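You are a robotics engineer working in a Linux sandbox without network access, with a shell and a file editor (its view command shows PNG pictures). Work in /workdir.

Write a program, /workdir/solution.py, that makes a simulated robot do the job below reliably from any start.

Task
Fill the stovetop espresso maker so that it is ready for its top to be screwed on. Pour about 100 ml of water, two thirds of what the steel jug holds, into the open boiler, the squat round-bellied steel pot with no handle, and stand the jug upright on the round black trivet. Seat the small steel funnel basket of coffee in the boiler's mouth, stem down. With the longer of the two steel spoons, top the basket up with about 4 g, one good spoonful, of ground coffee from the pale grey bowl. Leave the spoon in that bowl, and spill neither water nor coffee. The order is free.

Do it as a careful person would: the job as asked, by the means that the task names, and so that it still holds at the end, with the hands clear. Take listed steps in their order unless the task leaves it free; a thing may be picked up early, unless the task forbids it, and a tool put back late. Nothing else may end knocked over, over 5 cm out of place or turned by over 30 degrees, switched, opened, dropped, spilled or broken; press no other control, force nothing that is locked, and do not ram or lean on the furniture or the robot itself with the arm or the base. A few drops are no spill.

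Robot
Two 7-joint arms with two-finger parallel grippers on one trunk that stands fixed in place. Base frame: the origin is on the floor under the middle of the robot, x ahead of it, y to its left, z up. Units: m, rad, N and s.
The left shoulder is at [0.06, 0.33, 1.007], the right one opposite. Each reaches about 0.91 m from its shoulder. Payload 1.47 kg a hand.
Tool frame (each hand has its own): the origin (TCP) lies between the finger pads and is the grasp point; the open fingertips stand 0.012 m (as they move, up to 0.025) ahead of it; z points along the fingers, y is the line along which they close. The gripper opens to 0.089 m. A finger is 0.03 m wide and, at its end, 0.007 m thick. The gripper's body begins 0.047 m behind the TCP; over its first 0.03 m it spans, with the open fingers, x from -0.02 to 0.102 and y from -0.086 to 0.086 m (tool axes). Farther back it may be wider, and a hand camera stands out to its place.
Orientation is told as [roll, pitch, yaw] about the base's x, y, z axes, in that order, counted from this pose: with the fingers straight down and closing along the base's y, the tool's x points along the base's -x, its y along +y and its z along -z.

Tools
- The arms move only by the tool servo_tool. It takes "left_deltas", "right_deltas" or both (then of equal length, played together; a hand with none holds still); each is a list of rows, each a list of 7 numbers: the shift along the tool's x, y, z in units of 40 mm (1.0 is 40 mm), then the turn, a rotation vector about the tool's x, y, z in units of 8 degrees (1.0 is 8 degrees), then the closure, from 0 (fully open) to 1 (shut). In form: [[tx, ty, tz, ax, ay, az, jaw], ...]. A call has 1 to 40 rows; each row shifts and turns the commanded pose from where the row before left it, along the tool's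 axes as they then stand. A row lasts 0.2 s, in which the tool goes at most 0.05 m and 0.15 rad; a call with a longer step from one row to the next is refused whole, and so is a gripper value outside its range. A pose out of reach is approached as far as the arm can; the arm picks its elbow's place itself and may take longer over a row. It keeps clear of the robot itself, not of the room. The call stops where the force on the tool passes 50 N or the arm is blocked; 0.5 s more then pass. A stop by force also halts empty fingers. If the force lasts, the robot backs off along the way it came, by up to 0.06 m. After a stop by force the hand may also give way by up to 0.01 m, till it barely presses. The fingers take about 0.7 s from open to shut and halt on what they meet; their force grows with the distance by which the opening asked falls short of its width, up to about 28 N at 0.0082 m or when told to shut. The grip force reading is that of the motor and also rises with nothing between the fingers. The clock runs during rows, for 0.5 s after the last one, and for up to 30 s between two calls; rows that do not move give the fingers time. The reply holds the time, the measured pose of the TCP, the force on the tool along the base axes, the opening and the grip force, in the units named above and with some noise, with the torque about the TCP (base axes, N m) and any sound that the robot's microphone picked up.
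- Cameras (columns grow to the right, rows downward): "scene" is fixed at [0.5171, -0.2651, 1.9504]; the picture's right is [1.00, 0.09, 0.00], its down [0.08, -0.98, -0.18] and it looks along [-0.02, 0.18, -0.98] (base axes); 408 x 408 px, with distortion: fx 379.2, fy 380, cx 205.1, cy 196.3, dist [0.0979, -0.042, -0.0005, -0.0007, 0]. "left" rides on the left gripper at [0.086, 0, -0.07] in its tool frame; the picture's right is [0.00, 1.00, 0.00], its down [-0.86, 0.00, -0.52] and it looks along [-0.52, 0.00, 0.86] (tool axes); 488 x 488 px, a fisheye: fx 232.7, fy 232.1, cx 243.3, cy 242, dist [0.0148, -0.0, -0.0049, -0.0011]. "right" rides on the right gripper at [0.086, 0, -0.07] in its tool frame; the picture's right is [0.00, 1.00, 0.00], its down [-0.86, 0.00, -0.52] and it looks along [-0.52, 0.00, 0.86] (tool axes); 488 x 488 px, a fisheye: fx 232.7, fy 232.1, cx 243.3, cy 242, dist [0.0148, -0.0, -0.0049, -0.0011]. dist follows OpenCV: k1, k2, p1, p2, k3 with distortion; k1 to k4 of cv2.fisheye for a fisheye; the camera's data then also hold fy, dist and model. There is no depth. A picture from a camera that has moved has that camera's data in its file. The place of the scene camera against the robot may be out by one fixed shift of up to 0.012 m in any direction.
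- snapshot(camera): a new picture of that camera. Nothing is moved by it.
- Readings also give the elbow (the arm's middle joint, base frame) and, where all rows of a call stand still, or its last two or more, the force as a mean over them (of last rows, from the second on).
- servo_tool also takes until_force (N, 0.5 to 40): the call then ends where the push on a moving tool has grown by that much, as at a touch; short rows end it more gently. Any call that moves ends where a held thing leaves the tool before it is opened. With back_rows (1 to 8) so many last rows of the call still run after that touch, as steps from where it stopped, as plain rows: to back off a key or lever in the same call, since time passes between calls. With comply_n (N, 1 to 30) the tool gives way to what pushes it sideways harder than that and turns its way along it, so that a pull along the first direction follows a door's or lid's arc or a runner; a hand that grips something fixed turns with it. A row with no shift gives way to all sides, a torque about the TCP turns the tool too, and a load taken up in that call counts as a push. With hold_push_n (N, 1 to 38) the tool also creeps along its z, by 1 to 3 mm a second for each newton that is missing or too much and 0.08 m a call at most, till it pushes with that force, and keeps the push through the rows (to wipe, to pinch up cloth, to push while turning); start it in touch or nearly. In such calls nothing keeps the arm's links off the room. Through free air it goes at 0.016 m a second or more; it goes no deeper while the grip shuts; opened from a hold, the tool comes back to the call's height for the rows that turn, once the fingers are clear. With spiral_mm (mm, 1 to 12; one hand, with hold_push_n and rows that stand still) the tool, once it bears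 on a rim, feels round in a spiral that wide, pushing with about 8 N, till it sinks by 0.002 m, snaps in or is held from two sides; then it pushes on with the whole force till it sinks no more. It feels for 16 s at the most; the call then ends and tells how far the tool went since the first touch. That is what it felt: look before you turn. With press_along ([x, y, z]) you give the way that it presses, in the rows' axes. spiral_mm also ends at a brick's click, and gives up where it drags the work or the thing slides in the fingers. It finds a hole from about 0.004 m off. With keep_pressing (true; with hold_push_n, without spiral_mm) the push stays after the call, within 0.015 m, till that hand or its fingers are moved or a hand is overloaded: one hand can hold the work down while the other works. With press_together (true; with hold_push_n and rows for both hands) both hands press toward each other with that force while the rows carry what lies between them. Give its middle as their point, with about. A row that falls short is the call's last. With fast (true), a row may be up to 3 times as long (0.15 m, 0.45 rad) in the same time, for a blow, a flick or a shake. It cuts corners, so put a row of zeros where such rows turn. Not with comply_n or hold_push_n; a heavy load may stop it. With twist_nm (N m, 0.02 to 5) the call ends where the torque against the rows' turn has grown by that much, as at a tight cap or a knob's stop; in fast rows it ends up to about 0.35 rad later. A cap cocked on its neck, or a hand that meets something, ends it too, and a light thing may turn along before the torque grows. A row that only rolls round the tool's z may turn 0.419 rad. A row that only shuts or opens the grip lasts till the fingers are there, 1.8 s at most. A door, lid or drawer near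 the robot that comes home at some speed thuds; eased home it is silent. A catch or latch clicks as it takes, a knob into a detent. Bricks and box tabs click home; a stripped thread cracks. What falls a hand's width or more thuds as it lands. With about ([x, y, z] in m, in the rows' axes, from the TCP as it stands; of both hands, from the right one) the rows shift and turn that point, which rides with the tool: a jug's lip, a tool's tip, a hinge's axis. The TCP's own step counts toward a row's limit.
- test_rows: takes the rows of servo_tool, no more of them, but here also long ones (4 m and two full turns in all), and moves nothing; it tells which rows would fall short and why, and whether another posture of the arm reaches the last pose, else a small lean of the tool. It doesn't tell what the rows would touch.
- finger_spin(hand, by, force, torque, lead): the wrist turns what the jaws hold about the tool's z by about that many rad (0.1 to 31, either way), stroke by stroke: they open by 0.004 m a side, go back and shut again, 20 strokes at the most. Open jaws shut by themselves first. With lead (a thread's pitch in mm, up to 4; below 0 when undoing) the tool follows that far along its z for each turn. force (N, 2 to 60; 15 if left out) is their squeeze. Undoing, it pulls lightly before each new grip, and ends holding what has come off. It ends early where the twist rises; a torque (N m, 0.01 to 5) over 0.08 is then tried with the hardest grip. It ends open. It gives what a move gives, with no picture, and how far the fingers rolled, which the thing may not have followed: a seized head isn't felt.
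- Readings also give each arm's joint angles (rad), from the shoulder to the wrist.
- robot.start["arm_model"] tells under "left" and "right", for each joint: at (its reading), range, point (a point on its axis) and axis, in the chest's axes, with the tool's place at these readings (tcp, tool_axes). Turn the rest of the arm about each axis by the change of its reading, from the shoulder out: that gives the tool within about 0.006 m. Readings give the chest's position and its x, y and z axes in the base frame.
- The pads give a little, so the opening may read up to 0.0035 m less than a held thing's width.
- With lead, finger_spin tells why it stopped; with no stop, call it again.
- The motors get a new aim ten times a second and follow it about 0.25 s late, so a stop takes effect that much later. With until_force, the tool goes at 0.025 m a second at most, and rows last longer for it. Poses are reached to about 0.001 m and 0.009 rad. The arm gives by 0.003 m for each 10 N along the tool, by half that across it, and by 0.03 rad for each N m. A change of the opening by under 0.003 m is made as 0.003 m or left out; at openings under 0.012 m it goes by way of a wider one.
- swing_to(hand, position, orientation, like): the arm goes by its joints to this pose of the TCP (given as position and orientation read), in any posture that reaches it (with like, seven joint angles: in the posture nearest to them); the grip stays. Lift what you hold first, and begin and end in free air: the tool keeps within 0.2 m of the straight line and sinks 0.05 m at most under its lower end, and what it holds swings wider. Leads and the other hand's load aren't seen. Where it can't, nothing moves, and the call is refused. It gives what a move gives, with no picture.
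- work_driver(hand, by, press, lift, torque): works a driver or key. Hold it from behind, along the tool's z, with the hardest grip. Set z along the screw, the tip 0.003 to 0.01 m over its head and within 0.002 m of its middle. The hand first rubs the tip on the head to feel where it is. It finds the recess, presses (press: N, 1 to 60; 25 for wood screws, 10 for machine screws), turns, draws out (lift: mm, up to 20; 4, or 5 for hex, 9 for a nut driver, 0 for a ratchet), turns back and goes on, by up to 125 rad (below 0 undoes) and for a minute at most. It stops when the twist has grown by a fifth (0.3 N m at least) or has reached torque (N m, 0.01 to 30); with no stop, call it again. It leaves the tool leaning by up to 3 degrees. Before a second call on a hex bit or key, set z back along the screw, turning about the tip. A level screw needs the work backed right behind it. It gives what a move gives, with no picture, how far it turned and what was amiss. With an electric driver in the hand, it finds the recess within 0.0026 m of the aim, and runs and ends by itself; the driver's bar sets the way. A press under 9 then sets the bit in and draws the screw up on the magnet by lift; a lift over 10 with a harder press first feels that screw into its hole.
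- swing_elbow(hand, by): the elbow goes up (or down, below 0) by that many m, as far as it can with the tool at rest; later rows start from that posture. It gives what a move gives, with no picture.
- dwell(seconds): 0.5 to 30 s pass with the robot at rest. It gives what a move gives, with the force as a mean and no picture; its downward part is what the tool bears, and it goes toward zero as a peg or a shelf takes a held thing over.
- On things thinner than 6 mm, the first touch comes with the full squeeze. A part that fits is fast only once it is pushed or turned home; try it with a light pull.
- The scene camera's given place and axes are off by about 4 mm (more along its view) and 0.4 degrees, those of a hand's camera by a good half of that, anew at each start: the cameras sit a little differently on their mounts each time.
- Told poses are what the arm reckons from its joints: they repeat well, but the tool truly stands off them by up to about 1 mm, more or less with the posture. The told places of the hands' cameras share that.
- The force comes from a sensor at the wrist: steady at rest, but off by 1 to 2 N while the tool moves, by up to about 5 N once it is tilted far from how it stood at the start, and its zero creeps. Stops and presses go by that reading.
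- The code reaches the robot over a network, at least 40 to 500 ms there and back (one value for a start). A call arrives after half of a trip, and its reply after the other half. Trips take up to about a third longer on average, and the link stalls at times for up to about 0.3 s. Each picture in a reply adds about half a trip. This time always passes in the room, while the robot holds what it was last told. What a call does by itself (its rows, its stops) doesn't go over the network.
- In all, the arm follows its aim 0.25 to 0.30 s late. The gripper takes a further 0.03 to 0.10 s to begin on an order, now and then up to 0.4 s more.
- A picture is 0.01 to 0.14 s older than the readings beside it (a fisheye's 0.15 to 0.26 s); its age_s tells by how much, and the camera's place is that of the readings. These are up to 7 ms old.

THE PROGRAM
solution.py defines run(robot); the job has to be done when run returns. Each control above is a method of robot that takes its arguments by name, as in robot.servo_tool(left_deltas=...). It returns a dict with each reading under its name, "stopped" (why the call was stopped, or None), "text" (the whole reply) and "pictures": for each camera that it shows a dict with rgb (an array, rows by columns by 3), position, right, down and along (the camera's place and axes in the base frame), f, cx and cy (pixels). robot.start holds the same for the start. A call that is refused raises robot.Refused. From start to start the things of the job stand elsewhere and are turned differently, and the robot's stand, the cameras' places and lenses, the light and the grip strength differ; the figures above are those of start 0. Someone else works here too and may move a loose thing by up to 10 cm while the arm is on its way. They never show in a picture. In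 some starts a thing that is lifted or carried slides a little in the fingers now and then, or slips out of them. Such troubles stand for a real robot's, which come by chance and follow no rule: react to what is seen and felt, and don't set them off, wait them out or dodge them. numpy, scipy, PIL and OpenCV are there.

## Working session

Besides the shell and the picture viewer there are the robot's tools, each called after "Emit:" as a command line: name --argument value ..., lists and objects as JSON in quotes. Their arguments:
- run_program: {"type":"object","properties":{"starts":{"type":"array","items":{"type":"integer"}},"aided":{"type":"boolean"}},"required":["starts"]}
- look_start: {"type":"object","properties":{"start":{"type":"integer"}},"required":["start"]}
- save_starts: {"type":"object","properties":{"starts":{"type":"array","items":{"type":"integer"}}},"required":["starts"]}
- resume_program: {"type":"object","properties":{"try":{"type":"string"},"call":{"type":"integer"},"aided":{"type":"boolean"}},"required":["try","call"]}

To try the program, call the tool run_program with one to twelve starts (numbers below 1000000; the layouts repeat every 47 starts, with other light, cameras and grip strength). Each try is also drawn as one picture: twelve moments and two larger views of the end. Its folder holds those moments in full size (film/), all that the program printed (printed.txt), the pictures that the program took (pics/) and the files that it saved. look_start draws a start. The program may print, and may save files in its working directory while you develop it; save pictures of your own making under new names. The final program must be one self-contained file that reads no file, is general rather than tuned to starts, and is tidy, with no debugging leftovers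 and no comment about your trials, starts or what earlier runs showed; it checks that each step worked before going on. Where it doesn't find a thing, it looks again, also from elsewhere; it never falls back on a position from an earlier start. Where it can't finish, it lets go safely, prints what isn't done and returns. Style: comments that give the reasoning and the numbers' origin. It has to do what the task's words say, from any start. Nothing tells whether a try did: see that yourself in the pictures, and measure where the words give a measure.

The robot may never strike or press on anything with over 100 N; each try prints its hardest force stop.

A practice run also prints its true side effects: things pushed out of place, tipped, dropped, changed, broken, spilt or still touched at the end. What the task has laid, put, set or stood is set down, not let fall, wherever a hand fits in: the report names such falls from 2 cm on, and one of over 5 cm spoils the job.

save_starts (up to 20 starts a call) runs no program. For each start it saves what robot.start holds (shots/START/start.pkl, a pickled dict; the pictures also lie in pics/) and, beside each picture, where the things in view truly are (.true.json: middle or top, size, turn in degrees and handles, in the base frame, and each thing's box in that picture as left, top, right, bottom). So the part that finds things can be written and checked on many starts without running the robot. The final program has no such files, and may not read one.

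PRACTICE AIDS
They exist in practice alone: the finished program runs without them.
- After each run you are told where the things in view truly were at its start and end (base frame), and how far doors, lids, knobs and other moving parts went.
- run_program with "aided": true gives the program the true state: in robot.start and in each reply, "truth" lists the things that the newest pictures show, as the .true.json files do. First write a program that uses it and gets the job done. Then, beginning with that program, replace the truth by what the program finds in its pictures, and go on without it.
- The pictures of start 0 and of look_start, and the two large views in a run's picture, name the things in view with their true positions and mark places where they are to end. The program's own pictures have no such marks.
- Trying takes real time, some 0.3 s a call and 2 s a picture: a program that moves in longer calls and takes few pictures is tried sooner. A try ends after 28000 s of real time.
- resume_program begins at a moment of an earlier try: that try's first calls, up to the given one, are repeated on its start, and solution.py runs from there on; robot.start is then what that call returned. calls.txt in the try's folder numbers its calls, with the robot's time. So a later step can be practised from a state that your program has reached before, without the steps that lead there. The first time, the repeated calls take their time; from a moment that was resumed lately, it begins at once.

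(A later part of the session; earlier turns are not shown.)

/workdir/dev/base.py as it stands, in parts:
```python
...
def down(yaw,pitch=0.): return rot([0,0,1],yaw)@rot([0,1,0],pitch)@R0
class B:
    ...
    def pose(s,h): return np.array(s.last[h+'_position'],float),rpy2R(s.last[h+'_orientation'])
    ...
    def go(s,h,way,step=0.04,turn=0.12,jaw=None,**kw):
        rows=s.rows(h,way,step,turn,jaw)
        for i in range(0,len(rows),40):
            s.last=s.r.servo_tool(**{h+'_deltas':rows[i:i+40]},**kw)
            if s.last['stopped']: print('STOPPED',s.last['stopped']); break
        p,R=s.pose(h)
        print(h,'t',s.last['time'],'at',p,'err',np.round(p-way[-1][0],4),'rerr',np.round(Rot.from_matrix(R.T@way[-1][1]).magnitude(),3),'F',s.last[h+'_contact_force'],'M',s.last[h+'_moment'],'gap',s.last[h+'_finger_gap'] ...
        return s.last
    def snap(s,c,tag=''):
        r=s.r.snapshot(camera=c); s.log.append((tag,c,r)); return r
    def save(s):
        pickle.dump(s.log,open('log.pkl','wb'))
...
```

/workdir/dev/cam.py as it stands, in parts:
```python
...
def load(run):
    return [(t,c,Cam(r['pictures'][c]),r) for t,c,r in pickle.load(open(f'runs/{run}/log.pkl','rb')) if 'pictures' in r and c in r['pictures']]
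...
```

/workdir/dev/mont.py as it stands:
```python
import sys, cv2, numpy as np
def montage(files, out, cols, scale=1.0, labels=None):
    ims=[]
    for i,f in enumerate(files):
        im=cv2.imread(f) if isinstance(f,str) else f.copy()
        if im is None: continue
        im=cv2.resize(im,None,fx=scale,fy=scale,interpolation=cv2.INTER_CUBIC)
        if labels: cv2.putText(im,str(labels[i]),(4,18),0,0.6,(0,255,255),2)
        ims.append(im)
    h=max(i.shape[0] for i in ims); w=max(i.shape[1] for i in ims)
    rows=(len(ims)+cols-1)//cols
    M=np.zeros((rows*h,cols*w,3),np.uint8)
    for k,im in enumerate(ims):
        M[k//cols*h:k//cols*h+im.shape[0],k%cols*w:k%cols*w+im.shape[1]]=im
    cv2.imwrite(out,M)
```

Emit:
run_program --starts '[16]' --aided true

```text
start 16: the program ran to its end; ended at 179 s after 97 calls; force stops 0; side effects: none; picture: runs/004_start16/film.png
truly, at the start (base frame, m): steel milk jug middle [0.345, -0.155, 0.965], turned -12.0 degrees; espresso maker boiler middle [0.336, 0.097, 0.944], turned -179.0 degrees; trivet top [0.562, -0.252, 0.928], turned -122.0 degrees; coffee funnel basket middle [0.395, 0.309, 0.941], turned -65.0 degrees; moka pot top [0.336, 0.097, 0.914], turned -179.0 degrees; spoon middle [0.609, 0.014, 0.921], turned -8.0 degrees; cereal bowl middle [0.646, 0.235, 0.942], turned 112.0 degrees
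truly, at the end (base frame, m): steel milk jug middle [0.321, -0.147, 0.965], turned -11.0 degrees; espresso maker boiler middle [0.336, 0.097, 0.944], turned -179.0 degrees; trivet top [0.562, -0.252, 0.928], turned -122.0 degrees; coffee funnel basket middle [0.407, 0.253, 0.931], turned -108.0 degrees; moka pot top [0.336, 0.097, 0.914], turned -179.0 degrees; spoon middle [0.609, 0.014, 0.921], turned -8.0 degrees; cereal bowl middle [0.646, 0.235, 0.942], turned 112.0 degrees; trivet middle [0.562, -0.252, 0.919], turned -122.0 degrees; cloth cupboard drawer middle [0.489, -0.431, 0.779], slid to 0.0 (shut 0.0, open 0.475)
truly, parts that move: espresso maker lid turns from 0 (shut) to 108 (open) degrees: -0 at the start, -0 to -0 on the way, -0 at the end; cloth cupboard drawer slides from 0 (shut) to 475 (open) mm: 0 at the start, 0 to 0 on the way, 0 at the end
': [0.955, 1.101], 'handles': [[0.407, -0.168, 1.063]]}
right t 88.6 at [ 0.3289 -0.1518  1.0562] err [ 0.0005 -0.0003  0.0002] rerr 0.002 F [-1.8, 0.2, -2.9] M [0.0, -0.04, 0.0] gap 0.0752 28.1 q [0.038, -1.166, 0.688, 2.691, 0.211, 0.939, 0.675]
{'name': 'steel milk jug', 'centre': [0.364, -0.159, 1.039], 'size': [0.125, 0.086, 0.11], 'yaw': -13.0, 'tilt': 40, 'foot_top_z': [0.957, 1.122], 'handles': [[0.4, -0.168, 1.09]]}
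right t 90.3 at [ 0.3277 -0.1508  1.0561] err [-0.0007  0.0007  0.0001] rerr 0.004 F [-2.3, 1.1, -3.4] M [-0.07, -0.09, -0.07] gap 0.0752 26.8 q [0.07, -1.292, 0.784, 2.791, 0.199, 0.824, 0.745]
{'name': 'steel milk jug', 'centre': [0.358, -0.157, 1.026], 'size': [0.125, 0.086, 0.11], 'yaw': -12.0, 'tilt': 8, 'foot_top_z': [0.963, 1.089], 'handles': [[0.415, -0.17, 1.049]]}
W t 99.6 s 0.5 fz [-2.7 -2.9 -2.8 -3.  -3.  -2.9 -2.9 -2.9] mean [-2.338  0.825 -2.887 -0.047 -0.092 -0.034] sd [0.111 0.043 0.093 0.004 0.011 0.005]
right t 104.3 at [ 0.3283 -0.1511  1.021 ] err [-0.0001  0.0004  0.    ] rerr 0.002 F [-0.1, -0.3, -3.5] M [0.04, -0.05, 0.01] gap 0.0748 27.3 q [-0.045, -0.627, 0.496, 2.37, 0.29, 1.344, 0.511]
{'name': 'steel milk jug', 'centre': [0.339, -0.154, 0.979], 'size': [0.125, 0.086, 0.11], 'yaw': -13.0, 'tilt': 13, 'foot_top_z': [0.911, 1.047], 'handles': [[0.401, -0.167, 0.98]]}
W t 113.5 s 0.5 fz [-3.5 -3.4 -3.5 -3.4 -3.7 -3.4 -3.5 -3.4] mean [-0.275 -0.075 -3.475  0.006 -0.068  0.01 ] sd [0.066 0.083 0.097 0.01  0.012 0.   ]
right t 115.2 at [ 0.3289 -0.1501  1.0102] err [0.0005 0.0014 0.0092] rerr 0.008 F [-5.3, -1.6, 13.3] M [-0.25, 0.05, -0.05] gap 0.0752 27.2 q [-0.042, -0.621, 0.508, 2.398, 0.291, 1.307, 0.517]
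right t 116.7 at [ 0.3277 -0.1527  0.9918] err [-0.0007 -0.0012 -0.0092] rerr 0.006 F [-0.3, 0.1, 0.0] M [-0.01, -0.04, 0.01] gap 0.0888 0.0 q [-0.038, -0.614, 0.513, 2.445, 0.302, 1.267, 0.51]
W t 125.7 s 0.5 fz [ 0.  -0.1 -0.1 -0.1 -0.1  0.1  0.  -0.1] mean [-0.3    0.025 -0.05  -0.001 -0.038  0.01 ] sd [0.087 0.043 0.071 0.003 0.012 0.   ]
right t 127.0 at [ 0.3283 -0.1517  1.0762] err [-0.0001 -0.0002  0.0002] rerr 0.002 F [-0.2, 0.0, -0.3] M [0.0, -0.03, 0.01] gap 0.0888 0.1 q [-0.072, -0.62, 0.469, 2.21, 0.267, 1.497, 0.511]
W t 136.1 s 0.5 fz [-0.1  0.  -0.1 -0.1 -0.2 -0.1 -0.1 -0.1] mean [-0.362 -0.075 -0.1    0.019 -0.052  0.01 ] sd [0.07  0.109 0.05  0.013 0.013 0.   ]
W t 178.6 s 10.0 fz [ 0.  -0.2 -0.1 -0.1] mean [-0.3    0.025 -0.1    0.    -0.048  0.015] sd [0.071 0.109 0.071 0.014 0.004 0.005]
```

```bash
cd /workdir; ls runs; cut -c1-330 runs/*_start16/printed.txt
```

```text
003_start0
004_start16
right t 2.0 at [ 0.3498 -0.3501  1.2503] err [-0.0002 -0.0001  0.0003] rerr 0.004 F [0.1, 0.3, 0.1] M [-0.04, 0.02, 0.0] gap 0.0888 0.0 q [0.649, -0.49, -0.412, 1.595, -0.204, 1.995, -2.946]
left t 6.3 at [0.6086 0.0138 1.0018] err [-0.0004 -0.0002  0.0008] rerr 0.0 F [0.2, 0.0, 0.0] M [0.0, 0.04, 0.0] gap 0.0888 0.1 q [0.787, 0.627, -0.431, 1.115, 0.25, 1.447, -2.742]
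left t 7.7 at [0.6487 0.0146 0.9609] err [-0.0003  0.0006 -0.0001] rerr 0.002 F [0.3, 0.3, -0.3] M [-0.04, 0.03, 0.0] gap 0.0888 0.1 q [0.691, 0.805, -0.394, 0.934, 0.283, 1.452, -2.768]
left t 11.5 at [0.6144 0.0131 1.0071] err [ 0.0054 -0.0209  0.0561] rerr 0.631 F [-0.2, -0.5, 0.5] M [0.1, -0.02, 0.02] gap 0.0888 0.0 q [-0.255, 1.503, 2.115, 1.346, -1.613, 1.873, -3.056]
left t 12.8 at [0.6141 0.0126 1.0081] err [-0.0819 -0.2224 -0.0339] rerr 1.05 F [-0.2, -0.5, 0.7] M [0.1, -0.01, 0.02] gap 0.0888 0.1 q [-0.269, 1.477, 2.084, 1.342, -1.574, 1.847, -3.065]
left t 16.5 at [0.45   0.3005 1.1996] err [ 0.      0.0005 -0.0004] rerr 0.005 F [0.1, -0.1, 0.2] M [0.0, 0.02, 0.01] gap 0.0888 0.0 q [-0.848, 1.161, 2.47, 1.449, -1.082, 2.431, -2.112]
yaw 2.932153143350474
right t 22.8 at [ 0.3293 -0.1512  1.0753] err [ 0.0009  0.0003 -0.0007] rerr 0.006 F [-0.1, 0.0, 0.1] M [0.0, -0.02, 0.0] gap 0.0888 0.1 q [-0.052, -0.611, 0.463, 2.211, 0.255, 1.491, 0.525]
W t 32.0 s 0.5 fz [ 0.   0.   0.1 -0.1  0.   0.1 -0.1 -0.1] mean [-0.175 -0.012 -0.012  0.008 -0.028  0.   ] sd [0.083 0.093 0.078 0.016 0.016 0.   ]
time: 32.0
left_position: [0.45, 0.3006, 1.1995]
left_orientation: [0.0, -0.005, 0.002]
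left_contact_force: [0.0, 0.1, 0.1]
left_mean force: [-0.04, 0.03, 0.16]
left_moment: [-0.01, 0.0, 0.01]
left_finger_gap: 0.0888
left_finger_force: 0.0
left_joint angles: [-0.848, 1.161, 2.47, 1.449, -1.082, 2.431, -2.114]
left_elbow: [0.2512, 0.4981, 1.1619]
right_position: [0.3294, -0.1512, 1.0754]
right_orientation: [0.002, 0.004, 2.932]
right_contact_force: [-0.1, 0.0, -0.1]
right_mean force: [-0.15, -0.07, -0.03]
right_moment: [0.01, -0.01, 0.0]
right_finger_gap: 0.0888
right_finger_force: 0.1
right_joint angles: [-0.052, -0.609, 0.461, 2.211, 0.255, 1.491, 0.522]
right_elbow: [-0.0679, -0.3002, 1.274]
chest position: [-0.0, 0.0001, 1.0069]
chest axes: [[1.0, 0.0, 0.0], [0.0, 1.0, 0.0], [0.0, 0.0, 1.0]]
W t 46.6 s 3.0 fz [ 0.  -0.1  0.   0. ] mean [-0.2    0.    -0.025  0.005 -0.03   0.   ] sd [0.071 0.    0.043 0.005 0.016 0.   ]
right t 48.0 at [ 0.3284 -0.1514  1.0013] err [0.     0.0001 0.0003] rerr 0.005 F [-0.2, -0.1, 0.1] M [0.02, -0.02, 0.01] gap 0.0888 0.1 q [-0.051, -0.623, 0.518, 2.423, 0.302, 1.29, 0.506]
W t 57.3 s 0.5 fz [0.3 0.  0.1 0.1 0.1 0.1 0.2 0. ] mean [-0.2   -0.162  0.112  0.028 -0.026  0.002] sd [0.1   0.111 0.093 0.016 0.016 0.004]
right t 58.8 at [ 0.3288 -0.1514  1.0009] err [ 0.0004  0.0001 -0.0001] rerr 0.004 F [0.2, -0.6, 0.0] M [0.05, 0.02, 0.0] gap 0.0752 28.0 q [-0.051, -0.618, 0.515, 2.421, 0.304, 1.292, 0.504]
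right t 60.2 at [ 0.328  -0.1514  1.0214] err [-0.0004  0.0001  0.0004] rerr 0.002 F [-0.1, -0.2, -3.7] M [0.03, -0.02, 0.0] gap 0.0752 28.3 q [-0.051, -0.625, 0.499, 2.368, 0.291, 1.349, 0.508]
W t 69.5 s 0.5 fz [-3.8 -3.7 -3.7 -3.7 -3.6 -3.6 -3.7 -3.7] mean [-0.2   -0.175 -3.688  0.026 -0.03   0.   ] sd [0.112 0.066 0.06  0.012 0.017 0.   ]
W t 84.0 s 3.0 fz [-3.6 -3.6 -3.7 -3.8] mean [-0.225 -0.2   -3.675  0.032 -0.04   0.   ] sd [0.083 0.    0.083 0.004 0.012 0.   ]
right t 86.3 at [ 0.3287 -0.1512  1.0559] err [ 0.0003  0.0003 -0.0001] rerr 0.002 F [-1.2, 0.3, -3.3] M [-0.03, -0.09, 0.0] gap 0.0752 28.5 q [-0.012, -0.901, 0.555, 2.484, 0.239, 1.187, 0.571]
{'name': 'steel milk jug', 'centre': [0.356, -0.157, 1.028], 'size': [0.125, 0.086, 0.11], 'yaw': -12.0, 'tilt': 20, 'foot_top_z': [0.955, 1.101], 'handles': [[0.407, -0.168, 1.063]]}
right t 88.6 at [ 0.3289 -0.1518  1.0562] err [ 0.0005 -0.0003  0.0002] rerr 0.002 F [-1.8, 0.2, -2.9] M [0.0, -0.04, 0.0] gap 0.0752 28.1 q [0.038, -1.166, 0.688, 2.691, 0.211, 0.939, 0.675]
{'name': 'steel milk jug', 'centre': [0.364, -0.159, 1.039], 'size': [0.125, 0.086, 0.11], 'yaw': -13.0, 'tilt': 40, 'foot_top_z': [0.957, 1.122], 'handles': [[0.4, -0.168, 1.09]]}
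right t 90.3 at [ 0.3277 -0.1508  1.0561] err [-0.0007  0.0007  0.0001] rerr 0.004 F [-2.3, 1.1, -3.4] M [-0.07, -0.09, -0.07] gap 0.0752 26.8 q [0.07, -1.292, 0.784, 2.791, 0.199, 0.824, 0.745]
{'name': 'steel milk jug', 'centre': [0.358, -0.157, 1.026], 'size': [0.125, 0.086, 0.11], 'yaw': -12.0, 'tilt': 8, 'foot_top_z': [0.963, 1.089], 'handles': [[0.415, -0.17, 1.049]]}
W t 99.6 s 0.5 fz [-2.7 -2.9 -2.8 -3.  -3.  -2.9 -2.9 -2.9] mean [-2.338  0.825 -2.887 -0.047 -0.092 -0.034] sd [0.111 0.043 0.093 0.004 0.011 0.005]
right t 104.3 at [ 0.3283 -0.1511  1.021 ] err [-0.0001  0.0004  0.    ] rerr 0.002 F [-0.1, -0.3, -3.5] M [0.04, -0.05, 0.01] gap 0.0748 27.3 q [-0.045, -0.627, 0.496, 2.37, 0.29, 1.344, 0.511]
{'name': 'steel milk jug', 'centre': [0.339, -0.154, 0.979], 'size': [0.125, 0.086, 0.11], 'yaw': -13.0, 'tilt': 13, 'foot_top_z': [0.911, 1.047], 'handles': [[0.401, -0.167, 0.98]]}
W t 113.5 s 0.5 fz [-3.5 -3.4 -3.5 -3.4 -3.7 -3.4 -3.5 -3.4] mean [-0.275 -0.075 -3.475  0.006 -0.068  0.01 ] sd [0.066 0.083 0.097 0.01  0.012 0.   ]
right t 115.2 at [ 0.3289 -0.1501  1.0102] err [0.0005 0.0014 0.0092] rerr 0.008 F [-5.3, -1.6, 13.3] M [-0.25, 0.05, -0.05] gap 0.0752 27.2 q [-0.042, -0.621, 0.508, 2.398, 0.291, 1.307, 0.517]
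right t 116.7 at [ 0.3277 -0.1527  0.9918] err [-0.0007 -0.0012 -0.0092] rerr 0.006 F [-0.3, 0.1, 0.0] M [-0.01, -0.04, 0.01] gap 0.0888 0.0 q [-0.038, -0.614, 0.513, 2.445, 0.302, 1.267, 0.51]
W t 125.7 s 0.5 fz [ 0.  -0.1 -0.1 -0.1 -0.1  0.1  0.  -0.1] mean [-0.3    0.025 -0.05  -0.001 -0.038  0.01 ] sd [0.087 0.043 0.071 0.003 0.012 0.   ]
right t 127.0 at [ 0.3283 -0.1517  1.0762] err [-0.0001 -0.0002  0.0002] rerr 0.002 F [-0.2, 0.0, -0.3] M [0.0, -0.03, 0.01] gap 0.0888 0.1 q [-0.072, -0.62, 0.469, 2.21, 0.267, 1.497, 0.511]
W t 136.1 s 0.5 fz [-0.1  0.  -0.1 -0.1 -0.2 -0.1 -0.1 -0.1] mean [-0.362 -0.075 -0.1    0.019 -0.052  0.01 ] sd [0.07  0.109 0.05  0.013 0.013 0.   ]
W t 178.6 s 10.0 fz [ 0.  -0.2 -0.1 -0.1] mean [-0.3    0.025 -0.1    0.    -0.048  0.015] sd [0.071 0.109 0.071 0.014 0.004 0.005]
```

```bash
cd /workdir; python3 -c "
import sys; sys.path.insert(0,'dev')
from mont import *
import glob
f=sorted(glob.glob('runs/004_start16/film/*.png'))[:4]
print(f)
g=sorted(glob.glob('runs/004_start16/pics/0*.png'))[3:]
print(g)
montage(f+[cv2.imread(x)[40:448,40:448] for x in g],'tmp/m1.png',4,1.15)
"
```

```text
['runs/004_start16/film/00_0s.png', 'runs/004_start16/film/01_12s.png', 'runs/004_start16/film/02_36s.png', 'runs/004_start16/film/03_48s.png']
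['runs/004_start16/pics/004_left.png', 'runs/004_start16/pics/006_left.png', 'runs/004_start16/pics/009_left.png', 'runs/004_start16/pics/011_left.png', 'runs/004_start16/pics/015_right.png', 'runs/004_start16/pics/033_right.png', 'runs/004_start16/pics/044_right.png', 'runs/004_start16/pics/047_right.png', 'runs/004_start16/pics/065_right.png', 'runs/004_start16/pics/067_right.png', 'runs/004_start16/pics/069_right.png', 'runs/004_start16/pics/082_right.png']
```

View /workdir/tmp/m1.png

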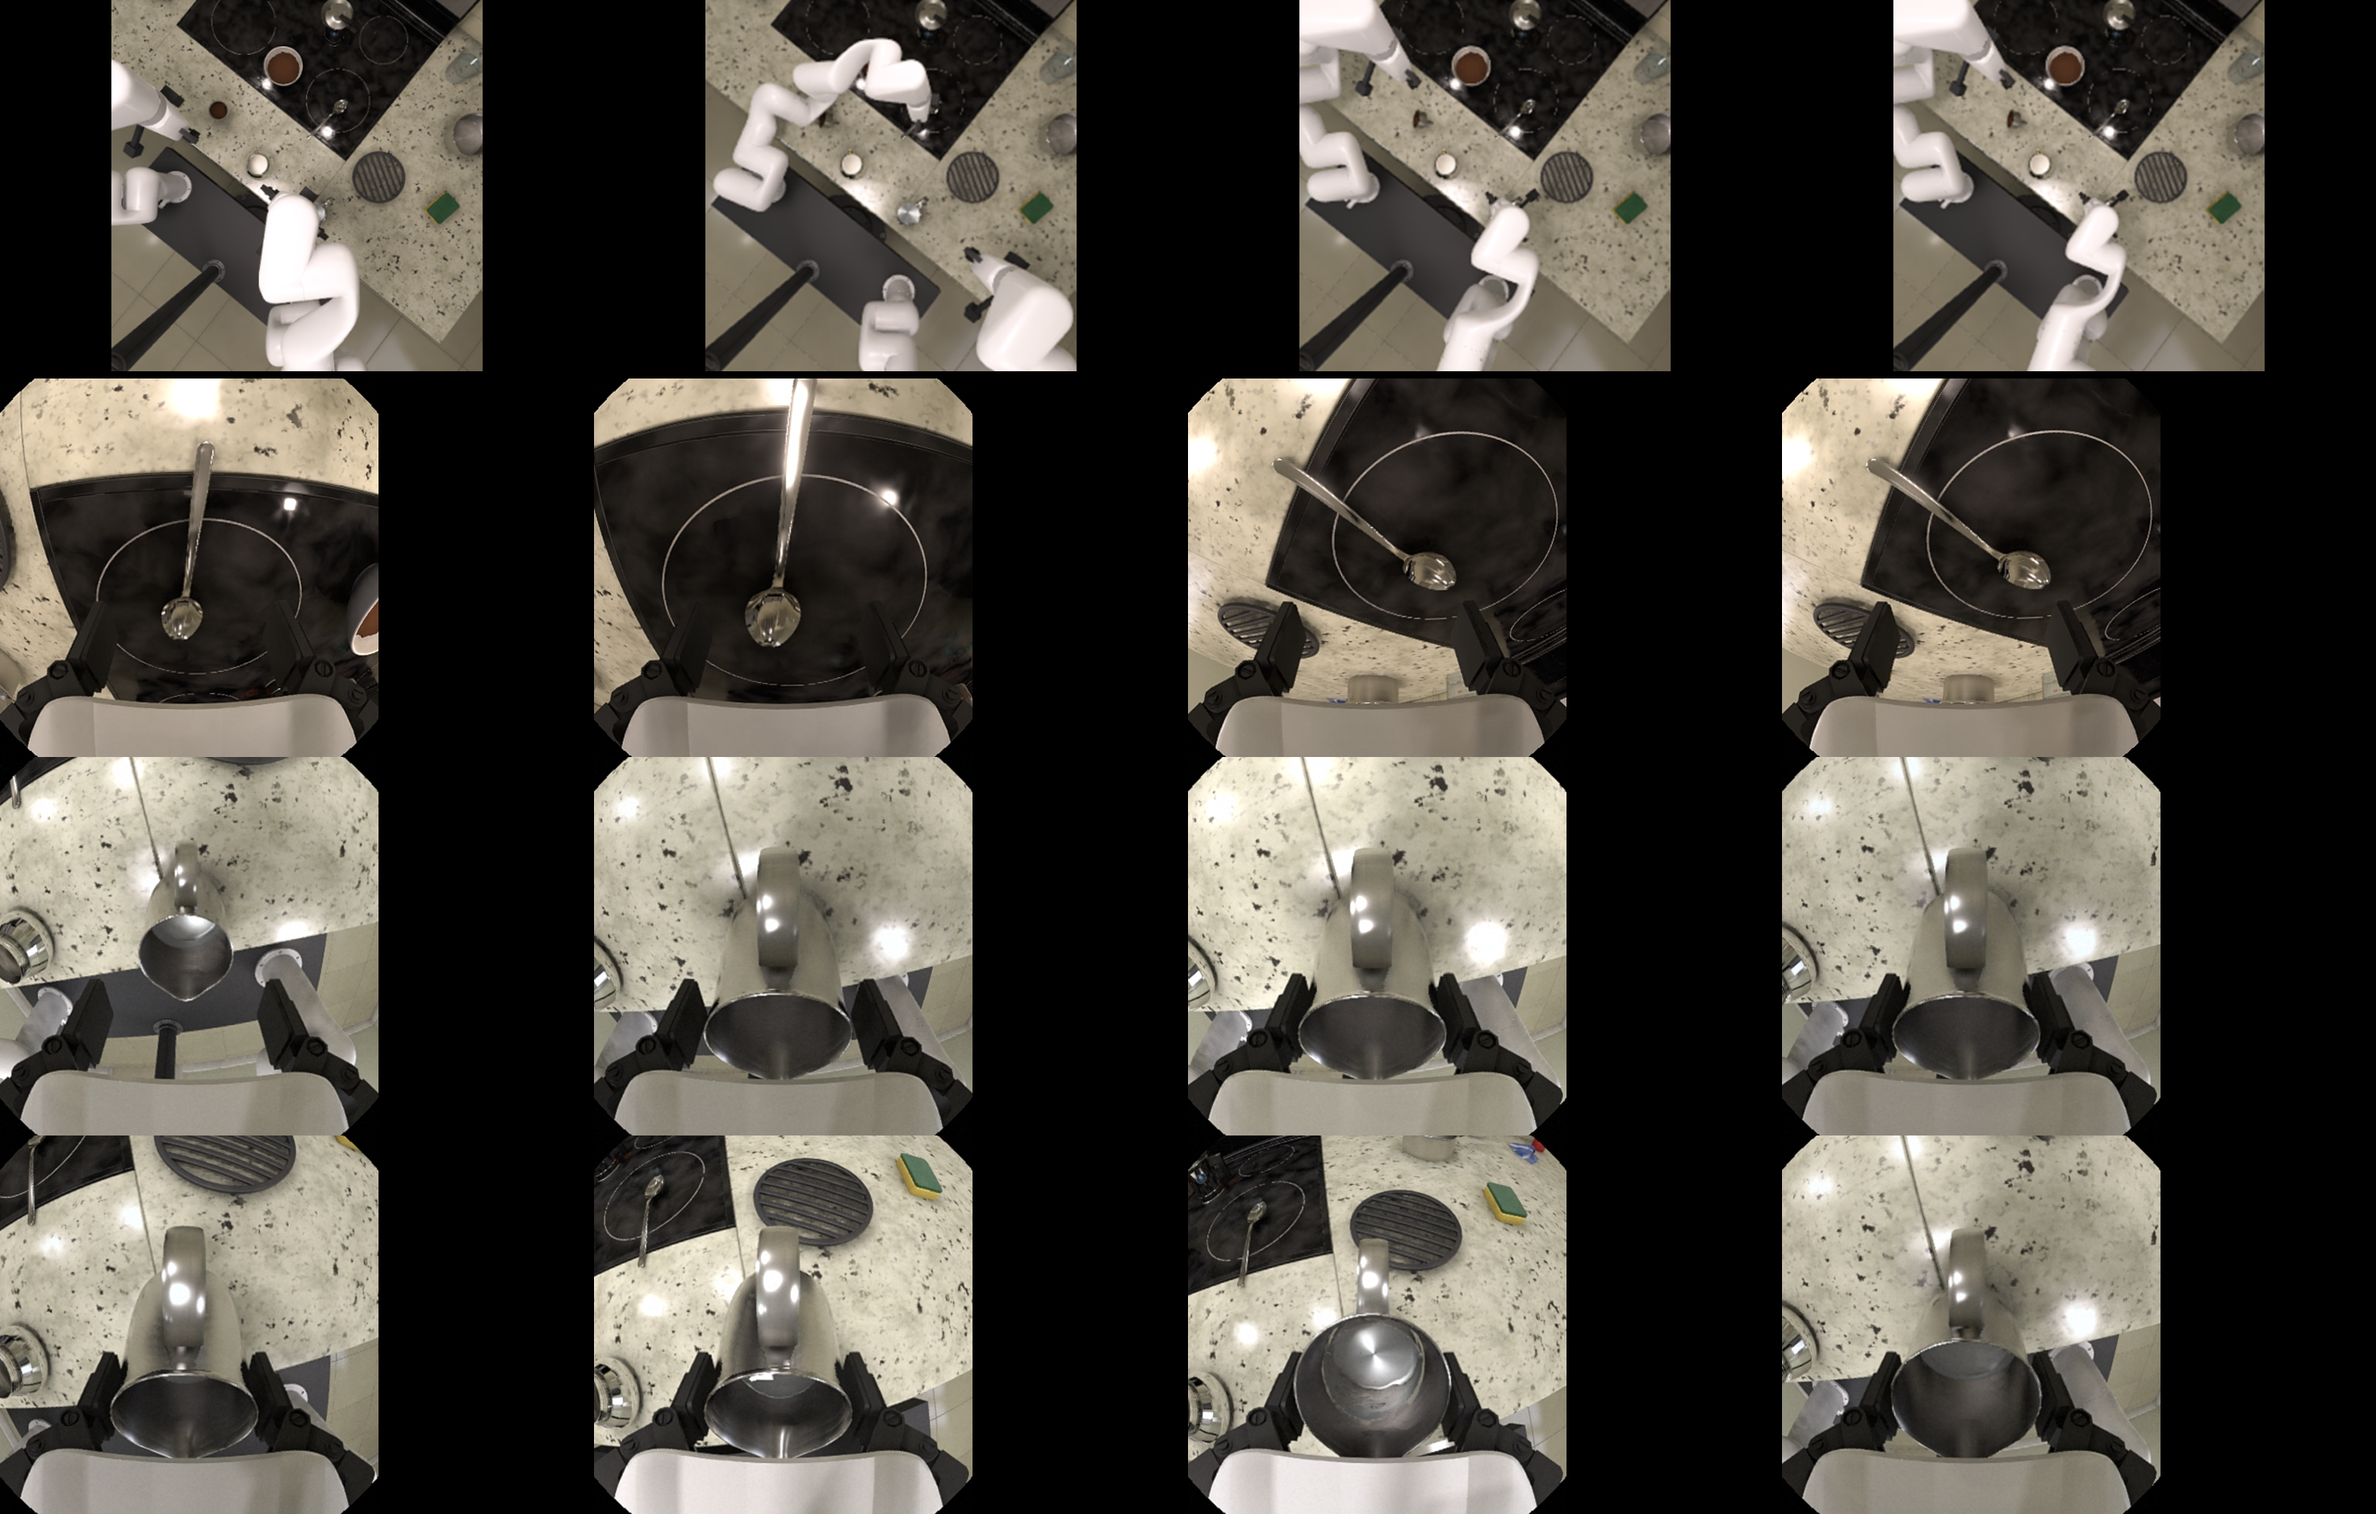

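```bash
cd /workdir; cat > dev/kin.py <<'E'
import numpy as np
from scipy.spatial.transform import Rotation as Rot
def skew(a): return np.array([[0,-a[2],a[1]],[a[2],0,-a[0]],[-a[1],a[0],0]])
def rlog(R):
    v=np.array([R[2,1]-R[1,2],R[0,2]-R[2,0],R[1,0]-R[0,1]])/2; s=np.linalg.norm(v); c=(np.trace(R)-1)/2
    if s<1e-6 and c<0: return Rot.from_matrix(R).as_rotvec()
    return v*(np.arctan2(s,c)/s if s>1e-9 else 1.)
class Kin:
    def __init__(s,st,h):
        m=st['arm_model'][h]; C=np.array(st['chest position'])
        s.q0=np.array(m['at']); s.lo,s.hi=np.array(m['range']).T
        s.pt=np.array(m['point'])+C; a=np.array(m['axis']); s.ax=a/np.linalg.norm(a,axis=1)[:,None]
        s.K=[skew(a) for a in s.ax]; s.K2=[k@k for k in s.K]
        s.p0=np.array(m['tcp'])+C; s.R0=np.array(m['tool_axes']).T
    def fk(s,q):
        R=np.eye(3); t=np.zeros(3); P=np.empty((7,3)); A=np.empty((7,3)); d=q-s.q0; sn=np.sin(d); cs=1-np.cos(d)
        for i in range(7):
            P[i]=R@s.pt[i]+t; A[i]=R@s.ax[i]
            R=R@(np.eye(3)+sn[i]*s.K[i]+cs[i]*s.K2[i]); t=P[i]-R@s.pt[i]
        p=R@s.p0+t
        return p,R@s.R0,P,A
    def step(s,q,p,R,w=1.0,lam=1e-4,it=8):
        for k in range(it):
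            p1,R1,P,A=s.fk(q); e=np.r_[p-p1,w*rlog(R@R1.T)]
            if np.abs(e).max()<1e-5: break
            J=np.vstack([np.cross(A,p1-P).T,w*A.T])
            q=q+J.T@np.linalg.solve(J@J.T+lam*np.eye(6),e)
        return q
E
cat > dev/k1.py <<'E'
import sys; sys.path.insert(0,'dev')
from kin import *; import pickle,re
np.set_printoptions(precision=3,suppress=True,linewidth=150)
for run,s in(('003_start0',0),('004_start16',16)):
    st=pickle.load(open(f'shots/{s}/start.pkl','rb'))
    K={h:Kin(st,h) for h in('left','right')}; q={h:np.array(st[h+'_joint angles']) for h in K}
    for l in open(f'runs/{run}/printed.txt'):
        m=re.match(r'(left|right) t .* at \[(.*?)\] .* q (\[.*\])',l)
        if not m: continue
        h=m[1]; q1=np.array(eval(m[3])); k=K[h]
        pa,Ra,_,_=k.fk(q[h]); pb,Rb,_,_=k.fk(q1); rv=rlog(Rb@Ra.T); x=q[h].copy()
        for t in np.linspace(0,1,30)[1:]: x=k.step(x,pa+(pb-pa)*t,Rot.from_rotvec(rv*t).as_matrix()@Ra)
        print(h,'fkerr',pb-np.array(m[2].split(),float),'q',q1,'pred-q',x-q1); q[h]=q1
E
python3 dev/k1.py
```

```text
left fkerr [ 0. -0. -0.] q [ 0.705 -0.52  -0.527  1.576 -0.279  2.012 -3.026] pred-q [-0.161  0.04   0.074  0.005  0.056 -0.021 -0.071]
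right fkerr [-0.  0.  0.] q [ 0.513 -0.223 -0.04   1.88  -0.009  1.487 -2.667] pred-q [ 0.001 -0.    -0.001  0.    -0.     0.     0.   ]
right fkerr [ 0.    -0.001 -0.   ] q [ 0.487 -0.049 -0.075  1.787 -0.005  1.403 -2.728] pred-q [ 0.001 -0.    -0.001  0.    -0.    -0.     0.   ]
right fkerr [ 0. -0. -0.] q [ 0.536 -0.915  0.239  2.772 -0.271  0.822 -2.272] pred-q [-0.005 -0.001  0.005  0.     0.006 -0.001 -0.005]
right fkerr [ 0.    -0.001 -0.   ] q [ 0.623  0.267  0.026  1.41  -0.005  1.466 -2.492] pred-q [-0.114  0.003  0.139 -0.    -0.037  0.001  0.024]
right fkerr [ 0. -0.  0.] q [ 0.73  -0.241  0.204  2.339 -0.496  0.792 -1.897] pred-q [ 0.004  0.    -0.004 -0.    -0.001  0.     0.001]
right fkerr [ 0.    -0.001  0.   ] q [ 0.492  0.958  0.026  0.326 -0.024  1.854 -2.639] pred-q [ 0.003 -0.081 -0.019  0.149  0.017 -0.068 -0.003]
right fkerr [0. 0. 0.] q [-0.3    0.55   0.497  0.867 -0.257  1.775 -3.061] pred-q [ 0.269  0.477 -0.446 -0.94   0.204  0.414 -0.115]
left fkerr [0.    0.    0.001] q [ 0.675  0.553 -0.634  1.211  0.319  1.475 -3.058] pred-q [-0.02  -0.008  0.032  0.001 -0.018 -0.004  0.01 ]
left fkerr [ 0.    -0.001  0.001] q [ 0.939 -0.374 -0.503  2.421 -0.634  0.668 -2.288] pred-q [-0.004  0.001  0.004  0.     0.002 -0.001 -0.002]
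left fkerr [-0. -0.  0.] q [ 0.346  1.011 -0.482  0.346  0.391  1.676 -2.962] pred-q [ 0.038 -0.043 -0.047  0.096  0.025 -0.038 -0.02 ]
left fkerr [-0. -0.  0.] q [ 0.599  0.559 -0.452  1.267  0.183  1.07  -2.964] pred-q [-0.454  0.874 -0.012 -1.736  0.247  0.768  0.158]
right fkerr [-0.  0.  0.] q [ 0.649 -0.49  -0.412  1.595 -0.204  1.995 -2.946] pred-q [ 0.007 -0.001 -0.004 -0.    -0.002  0.001  0.003]
left fkerr [ 0. -0.  0.] q [ 0.787  0.627 -0.431  1.115  0.25   1.447 -2.742] pred-q [ 0.018  0.005 -0.032 -0.001  0.019  0.003 -0.009]
left fkerr [-0.001 -0.    -0.001] q [ 0.691  0.805 -0.394  0.934  0.283  1.452 -2.768] pred-q [ 0.006  0.002 -0.012 -0.     0.009  0.001 -0.004]
left fkerr [-0.    -0.    -0.001] q [-0.255  1.503  2.115  1.346 -1.613  1.873 -3.056] pred-q [ 0.898 -1.078 -2.34   0.086  1.891 -0.753 -0.754]
left fkerr [ 0.     0.001 -0.   ] q [-0.269  1.477  2.084  1.342 -1.574  1.847 -3.065] pred-q [ 0.015  0.025  0.034  0.    -0.036  0.027 -0.   ]
left fkerr [ 0. -0. -0.] q [-0.848  1.161  2.47   1.449 -1.082  2.431 -2.112] pred-q [ 0.008  0.005  0.006 -0.001 -0.007  0.008  0.005]
right fkerr [-0.001  0.001 -0.   ] q [-0.052 -0.611  0.463  2.211  0.255  1.491  0.525] pred-q [ 1.617 -0.125 -1.119 -0.016 -0.682  0.08  -5.552]
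right fkerr [-0.    -0.    -0.001] q [-0.051 -0.623  0.518  2.423  0.302  1.29   0.506] pred-q [ 0.015  0.005 -0.011  0.001 -0.008 -0.003  0.008]
right fkerr [-0.001 -0.    -0.001] q [-0.051 -0.618  0.515  2.421  0.304  1.292  0.504] pred-q [-0.001 -0.     0.    -0.     0.     0.    -0.   ]
right fkerr [-0.  0. -0.] q [-0.051 -0.625  0.499  2.368  0.291  1.349  0.508] pred-q [-0.003 -0.001  0.002 -0.     0.001  0.    -0.001]
right fkerr [-0.    -0.    -0.001] q [-0.012 -0.901  0.555  2.484  0.239  1.187  0.571] pred-q [-0.003 -0.001  0.002 -0.     0.002  0.001 -0.002]
right fkerr [-0.     0.001  0.   ] q [ 0.038 -1.166  0.688  2.691  0.211  0.939  0.675] pred-q [-0.002 -0.001  0.001 -0.     0.003  0.    -0.002]
right fkerr [ 0.    -0.    -0.001] q [ 0.07  -1.292  0.784  2.791  0.199  0.824  0.745] pred-q [-0.001 -0.001  0.001 -0.     0.002  0.    -0.002]
right fkerr [-0.     0.001  0.001] q [-0.045 -0.627  0.496  2.37   0.29   1.344  0.511] pred-q [ 0.005  0.002 -0.004  0.    -0.003 -0.001  0.003]
right fkerr [ 0.  0. -0.] q [-0.042 -0.621  0.508  2.398  0.291  1.307  0.517] pred-q [-0.003 -0.001  0.002 -0.     0.002  0.001 -0.001]
right fkerr [-0.001  0.    -0.   ] q [-0.038 -0.614  0.513  2.445  0.302  1.267  0.51 ] pred-q [-0.001 -0.     0.001 -0.     0.     0.    -0.   ]
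right fkerr [ 0.    -0.     0.001] q [-0.072 -0.62   0.469  2.21   0.267  1.497  0.511] pred-q [ 0.017  0.005 -0.011  0.001 -0.008 -0.003  0.008]
```

```bash
cd /workdir; cat > dev/e3.py <<'E'
def run(robot):
    b=B(robot); st=robot.start
    T={t['name']:t for t in st['truth']}
    jug=np.array(T['steel milk jug']['centre']); boi=np.array(T['espresso maker boiler']['centre']); sp=np.array(T['spoon']['centre']); bowl=np.array(T['cereal bowl']['centre']); bas=np.array(T['coffee funnel basket']['centre']); tr=np.array(T['trivet']['top'])
    jy=np.radians(T['steel milk jug']['yaw']); sy=np.radians(T['spoon']['yaw'])
    def sn(h,tag):
        r=b.snap(h,tag); r['pose']=b.pose(h)
    pi=np.pi
    def look(h,target,az,el,d,tag):
        # camera at azimuth az / elevation el from the target, camera on the upper side
        R=down(az+pi,0)
        v=np.array([np.cos(az)*np.cos(el),np.sin(az)*np.cos(el),np.sin(el)])
    b.go('right',[([0.35,-0.35,1.25],down(0.5))])
    b.go('left',[([0.35,0.25,1.25],down(0.5))])
    for p,y,t in [([0.42,0.2,1.15],0.8,0),([0.42,0.2,1.10],1.8,0),([0.42,0.2,1.15],pi-0.3,0),([0.42,0.2,1.06],pi,0.4)]:
        b.go('left',[(p,down(y,t))]); sn('left','cal')
    b.go('left',[(bas+[-0.06,0,0.1],down(pi,0))]); sn('left','bas')
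    b.go('left',[(boi+[-0.06,0,0.1],down(pi,0))]); sn('left','boi')
    b.go('left',[(bowl+[-0.06,0,0.1],down(pi,0))]); sn('left','bowl')
    b.go('left',[(bowl+[-0.07,0,0.09],down(pi,0.6))]); sn('left','bowl')
    b.go('left',[(sp+[-0.06,0.03,0.12],down(pi-0.5,0.5))]); sn('left','sp')
    b.go('left',[(sp+[-0.03,0.02,0.05],down(pi-0.5,0.6))]); sn('left','sp')
    b.go('left',[(sp+[-0.03,0.02,0.05],down(pi-1.5,0.0))]); sn('left','sp')
    b.go('left',[(sp+[0.0,-0.03,0.035],down(pi-1.5,0.0))]); sn('left','sp')
    b.go('left',[(sp+[0.0,0.0,0.05],down(pi-1.5,-0.4))]); sn('left','sp')
    b.go('left',[(sp+[-0.05,0.02,0.15],down(pi-1.5,0.0)),(boi+[0.0,0.06,0.15],down(pi-1.5,0.0))]); sn('left','boi')
    b.go('left',[(boi+[0.08,0.0,0.10],down(pi,0.0)),(boi+[0.09,0.0,0.04],down(pi,-0.3))]); sn('left','boi')
    b.go('left',[(boi+[0.08,0.0,0.15],down(pi,0.0)),([0.35,0.35,1.25],down(pi))])
    h=np.array([np.cos(jy),np.sin(jy),0]); ax=jug-0.017*h; top=np.array([ax[0],ax[1],1.016])
    for p,y,t in [([0.42,-0.2,1.15],0.8,0),([0.42,-0.2,1.10],1.8,0),([0.42,-0.2,1.15],pi-0.3,0),([0.42,-0.2,1.09],pi,0.4)]:
        b.go('right',[(p,down(y,t))]); sn('right','cal')
    b.go('right',[(top+[-0.07,0,0.06],down(pi))]); sn('right','jug')
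    b.go('right',[(top+[0.0,0,0.06],down(pi))]); sn('right','jug')
    b.go('right',[(top+[0.0,0.0,0.06],down(jy+pi/2))]); sn('right','jug')
    n=np.array([np.sin(jy),-np.cos(jy),0])
    b.go('right',[(top+n*0.09+[0,0,0.06],down(jy+pi/2)),(top+n*0.1+[0,0,-0.01],down(jy+pi/2,-0.6))]); sn('right','jug')
    b.go('right',[(top+n*0.09+[0,0,0.1],down(jy+pi/2)),(tr+[-0.05,0,0.17],down(pi))]); sn('right','tr')
    for s in (0.5,2,4):
        o=[robot.dwell(seconds=s)['right_mean force'] for i in range(5)]; print(s,o,np.std(o,0))
    b.save()
E
cat dev/base.py dev/e3.py > solution.py
```

```text
(no output)
```

Emit:
run_program --starts '[15]' --aided true

```text
start 15: the program crashed; ended at 0 s after 0 calls; force stops 0; side effects: none; picture: runs/005_start15/film.png
truly, at the start (base frame, m): steel milk jug middle [0.526, -0.101, 0.965], turned -106.0 degrees; espresso maker boiler middle [0.359, 0.064, 0.944], turned -112.0 degrees; trivet top [0.611, -0.307, 0.928], turned 5.0 degrees; coffee funnel basket middle [0.522, 0.226, 0.941], turned 143.0 degrees; moka pot top [0.359, 0.064, 0.914], turned -112.0 degrees; spoon middle [0.735, -0.047, 0.921], turned -95.0 degrees; cereal bowl middle [0.696, 0.228, 0.942], turned -10.0 degrees; trivet middle [0.611, -0.307, 0.919], turned 5.0 degrees
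truly, at the end (base frame, m): steel milk jug middle [0.526, -0.101, 0.965], turned -106.0 degrees; espresso maker boiler middle [0.359, 0.064, 0.944], turned -112.0 degrees; trivet top [0.611, -0.307, 0.928], turned 5.0 degrees; coffee funnel basket middle [0.522, 0.226, 0.941], turned 143.0 degrees; moka pot top [0.359, 0.064, 0.914], turned -112.0 degrees; spoon middle [0.735, -0.047, 0.921], turned -95.0 degrees; cereal bowl middle [0.696, 0.228, 0.942], turned -10.0 degrees; trivet middle [0.611, -0.307, 0.919], turned 5.0 degrees
Traceback (most recent call last):
  File "solution.py", line 44, in run
    jug=np.array(T['steel milk jug']['centre']); boi=np.array(T['espresso maker boiler']['centre']); sp=np.array(T['spoon']['centre']); bowl=np.array(T['cereal bowl']['centre']); bas=np.array(T['coffee funnel basket']['centre']); tr=np.array(T['trivet']['top'])
                                                                                                                                                                                                                                                  ~~~~~~~~~~~^^^^^^^
KeyError: 'top'
```

```bash
cd /workdir; ls runs; cut -c1-250 runs/*_start15/printed.txt | sed 's/ F \[.* q / /'
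```

```text
003_start0
004_start16
005_start15
Traceback (most recent call last):
  File "solution.py", line 44, in run
    jug=np.array(T['steel milk jug']['centre']); boi=np.array(T['espresso maker boiler']['centre']); sp=np.array(T['spoon']['centre']); bowl=np.array(T['cereal bowl']['centre']); bas=np.array(T['coffee funnel basket']['centre']); tr=np.array(T['trive
                                                                                                                                                                                                                                                  ~~~~~~~~
KeyError: 'top'
```

```bash
cd /workdir; python3 - <<'E'
s=open('dev/e3.py').read()
s=s.replace("tr=np.array(T['trivet']['top'])","tr=np.array(T['trivet'].get('top',T['trivet'].get('centre')))")
s=s.replace("[0.35,-0.35,1.25],down(0.5)","[0.35,-0.35,1.25],down(-0.5)")
s=s.replace("[([0.42,-0.2,1.15],0.8,0),([0.42,-0.2,1.10],1.8,0),([0.42,-0.2,1.15],pi-0.3,0),([0.42,-0.2,1.09],pi,0.4)]","[([0.42,-0.2,1.15],-0.8,0),([0.42,-0.2,1.10],-1.8,0),([0.42,-0.2,1.15],-pi+0.3,0),([0.42,-0.2,1.09],pi,0.4)]")
s=s.replace("b.go('right',[(top+[0.0,0.0,0.06],down(jy+pi/2))])","b.go('right',[(top+[0.0,0.0,0.06],down(-pi/2)),(top+[0.0,0.0,0.06],down(jy+pi/2))])")
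s=s.replace("(top+n*0.09+[0,0,0.1],down(jy+pi/2)),(tr","(top+n*0.09+[0,0,0.1],down(jy+pi/2)),(top+n*0.09+[0,0,0.1],down(-pi/2)),(tr")
open('dev/e3.py','w').write(s)
E
cat dev/base.py dev/e3.py > solution.py
```

```text
(no output)
```

Emit:
run_program --starts '[15]' --aided true

```text
start 15: the program ran to its end; ended at 117 s after 66 calls; force stops 0; side effects: none; picture: runs/006_start15/film.png
truly, at the start (base frame, m): steel milk jug middle [0.526, -0.101, 0.965], turned -106.0 degrees; espresso maker boiler middle [0.359, 0.064, 0.944], turned -112.0 degrees; trivet top [0.611, -0.307, 0.928], turned 5.0 degrees; coffee funnel basket middle [0.522, 0.226, 0.941], turned 143.0 degrees; moka pot top [0.359, 0.064, 0.914], turned -112.0 degrees; spoon middle [0.735, -0.047, 0.921], turned -95.0 degrees; cereal bowl middle [0.696, 0.228, 0.942], turned -10.0 degrees; trivet middle [0.611, -0.307, 0.919], turned 5.0 degrees
truly, at the end (base frame, m): steel milk jug middle [0.526, -0.101, 0.965], turned -106.0 degrees; espresso maker boiler middle [0.359, 0.064, 0.944], turned -112.0 degrees; trivet top [0.611, -0.307, 0.928], turned 5.0 degrees; coffee funnel basket middle [0.522, 0.226, 0.941], turned 143.0 degrees; moka pot top [0.359, 0.064, 0.914], turned -112.0 degrees; spoon middle [0.735, -0.047, 0.921], turned -95.0 degrees; cereal bowl middle [0.696, 0.228, 0.942], turned -10.0 degrees; trivet middle [0.611, -0.307, 0.919], turned 5.0 degrees; sponge middle [0.66, -0.53, 0.926]; milk pan middle [0.91, -0.52, 0.959], turned -80.0 degrees
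truly, parts that move: espresso maker lid turns from 0 (shut) to 108 (open) degrees: -0 at the start, -0 to -0 on the way, -0 at the end; swing-top jar clasp turns from 0 (shut) to 75 (open) degrees: 33 at the start, 33 to 33 on the way, 33 at the end; swing-top jar lid turns from 0 (shut) to 192 (open) degrees: 192 at the start, 192 to 192 on the way, 192 at the end
 [-0.0001  0.0004 -0.0004] rerr 0.003 F [0.1, 0.6, 0.0] M [-0.09, 0.02, 0.02] gap 0.0887 0.0 q [0.511, 0.206, 0.014, 1.714, 0.147, 1.485, 0.49]
left t 44.5 at [0.3484 0.349  1.25  ] err [-0.0016 -0.001   0.    ] rerr 0.003 F [-0.2, 0.2, -0.4] M [-0.03, -0.03, 0.01] gap 0.0887 0.1 q [0.401, -0.459, -0.276, 1.609, -0.131, 1.972, 0.103]
right t 47.0 at [ 0.4188 -0.201   1.1505] err [-0.0012 -0.001   0.0005] rerr 0.006 F [0.1, -0.2, 0.3] M [0.02, 0.01, -0.02] gap 0.0887 0.0 q [0.41, -0.288, -0.054, 1.808, -0.01, 1.621, -1.983]
right t 50.5 at [ 0.4198 -0.2001  1.0998] err [-0.0002 -0.0001 -0.0002] rerr 0.006 F [0.2, 0.3, 0.2] M [-0.06, 0.03, -0.01] gap 0.0887 0.0 q [0.279, -0.316, 0.056, 1.981, 0.019, 1.48, -1.018]
right t 53.3 at [ 0.4198 -0.1996  1.1495] err [-0.0002  0.0004 -0.0005] rerr 0.008 F [-0.1, -0.1, 0.1] M [-0.01, -0.01, -0.02] gap 0.0887 0.0 q [0.136, -0.291, 0.171, 1.812, 0.045, 1.616, 0.007]
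right t 55.3 at [ 0.4199 -0.2003  1.0897] err [-0.0001 -0.0003 -0.0003] rerr 0.009 F [0.2, 0.2, -0.1] M [-0.03, 0.02, -0.02] gap 0.0887 0.0 q [0.094, -0.642, 0.253, 2.367, 0.033, 1.028, 0.314]
right t 57.0 at [ 0.461  -0.0844  1.0766] err [0.0003 0.0003 0.0006] rerr 0.005 F [-0.2, -0.1, 0.3] M [0.01, -0.03, -0.01] gap 0.0887 0.1 q [0.106, -0.035, 0.436, 1.765, 0.01, 1.408, 0.541]
right t 58.4 at [ 0.5301 -0.0844  1.076 ] err [-0.0006  0.0003  0.    ] rerr 0.004 F [0.0, 0.2, 0.6] M [-0.02, -0.01, 0.0] gap 0.0887 0.1 q [0.113, 0.199, 0.422, 1.503, -0.084, 1.456, 0.539]
right t 64.3 at [ 0.5302 -0.0845  1.0758] err [-0.0005  0.0002 -0.0002] rerr 0.003 F [0.1, -0.2, 0.2] M [0.03, 0.01, -0.01] gap 0.0887 0.0 q [-0.08, 0.223, 0.651, 1.501, -0.133, 1.463, -2.292]
right t 66.8 at [ 0.4346 -0.0575  1.0064] err [ 0.     -0.0004  0.0004] rerr 0.006 F [0.1, 0.0, 0.3] M [0.02, 0.06, -0.01] gap 0.0887 0.0 q [-0.155, -0.394, 0.901, 2.334, -0.297, 0.763, -1.916]
right t 74.2 at [ 0.5624 -0.3066  1.0879] err [ 0.0014  0.0004 -0.0011] rerr 0.006 F [-0.2, -0.3, 0.1] M [0.03, -0.04, -0.01] gap 0.0887 0.1 q [-0.318, 0.094, 0.386, 1.59, -0.03, 1.464, 0.066]
0.5 [[0.13, -0.12, 0.15], [0.15, -0.12, 0.14], [0.15, -0.11, 0.16], [0.12, -0.11, 0.18], [0.13, -0.11, 0.19]] [0.012      0.00489898 0.01854724]
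2 [[0.13, -0.09, 0.16], [0.11, -0.09, 0.16], [0.11, -0.09, 0.16], [0.11, -0.11, 0.14], [0.11, -0.09, 0.14]] [0.008      0.008      0.00979796]
4 [[0.1, -0.11, 0.13], [0.14, -0.13, 0.12], [0.17, -0.13, 0.12], [0.14, -0.13, 0.12], [0.12, -0.13, 0.15]] [0.02332381 0.008      0.0116619 ]
```

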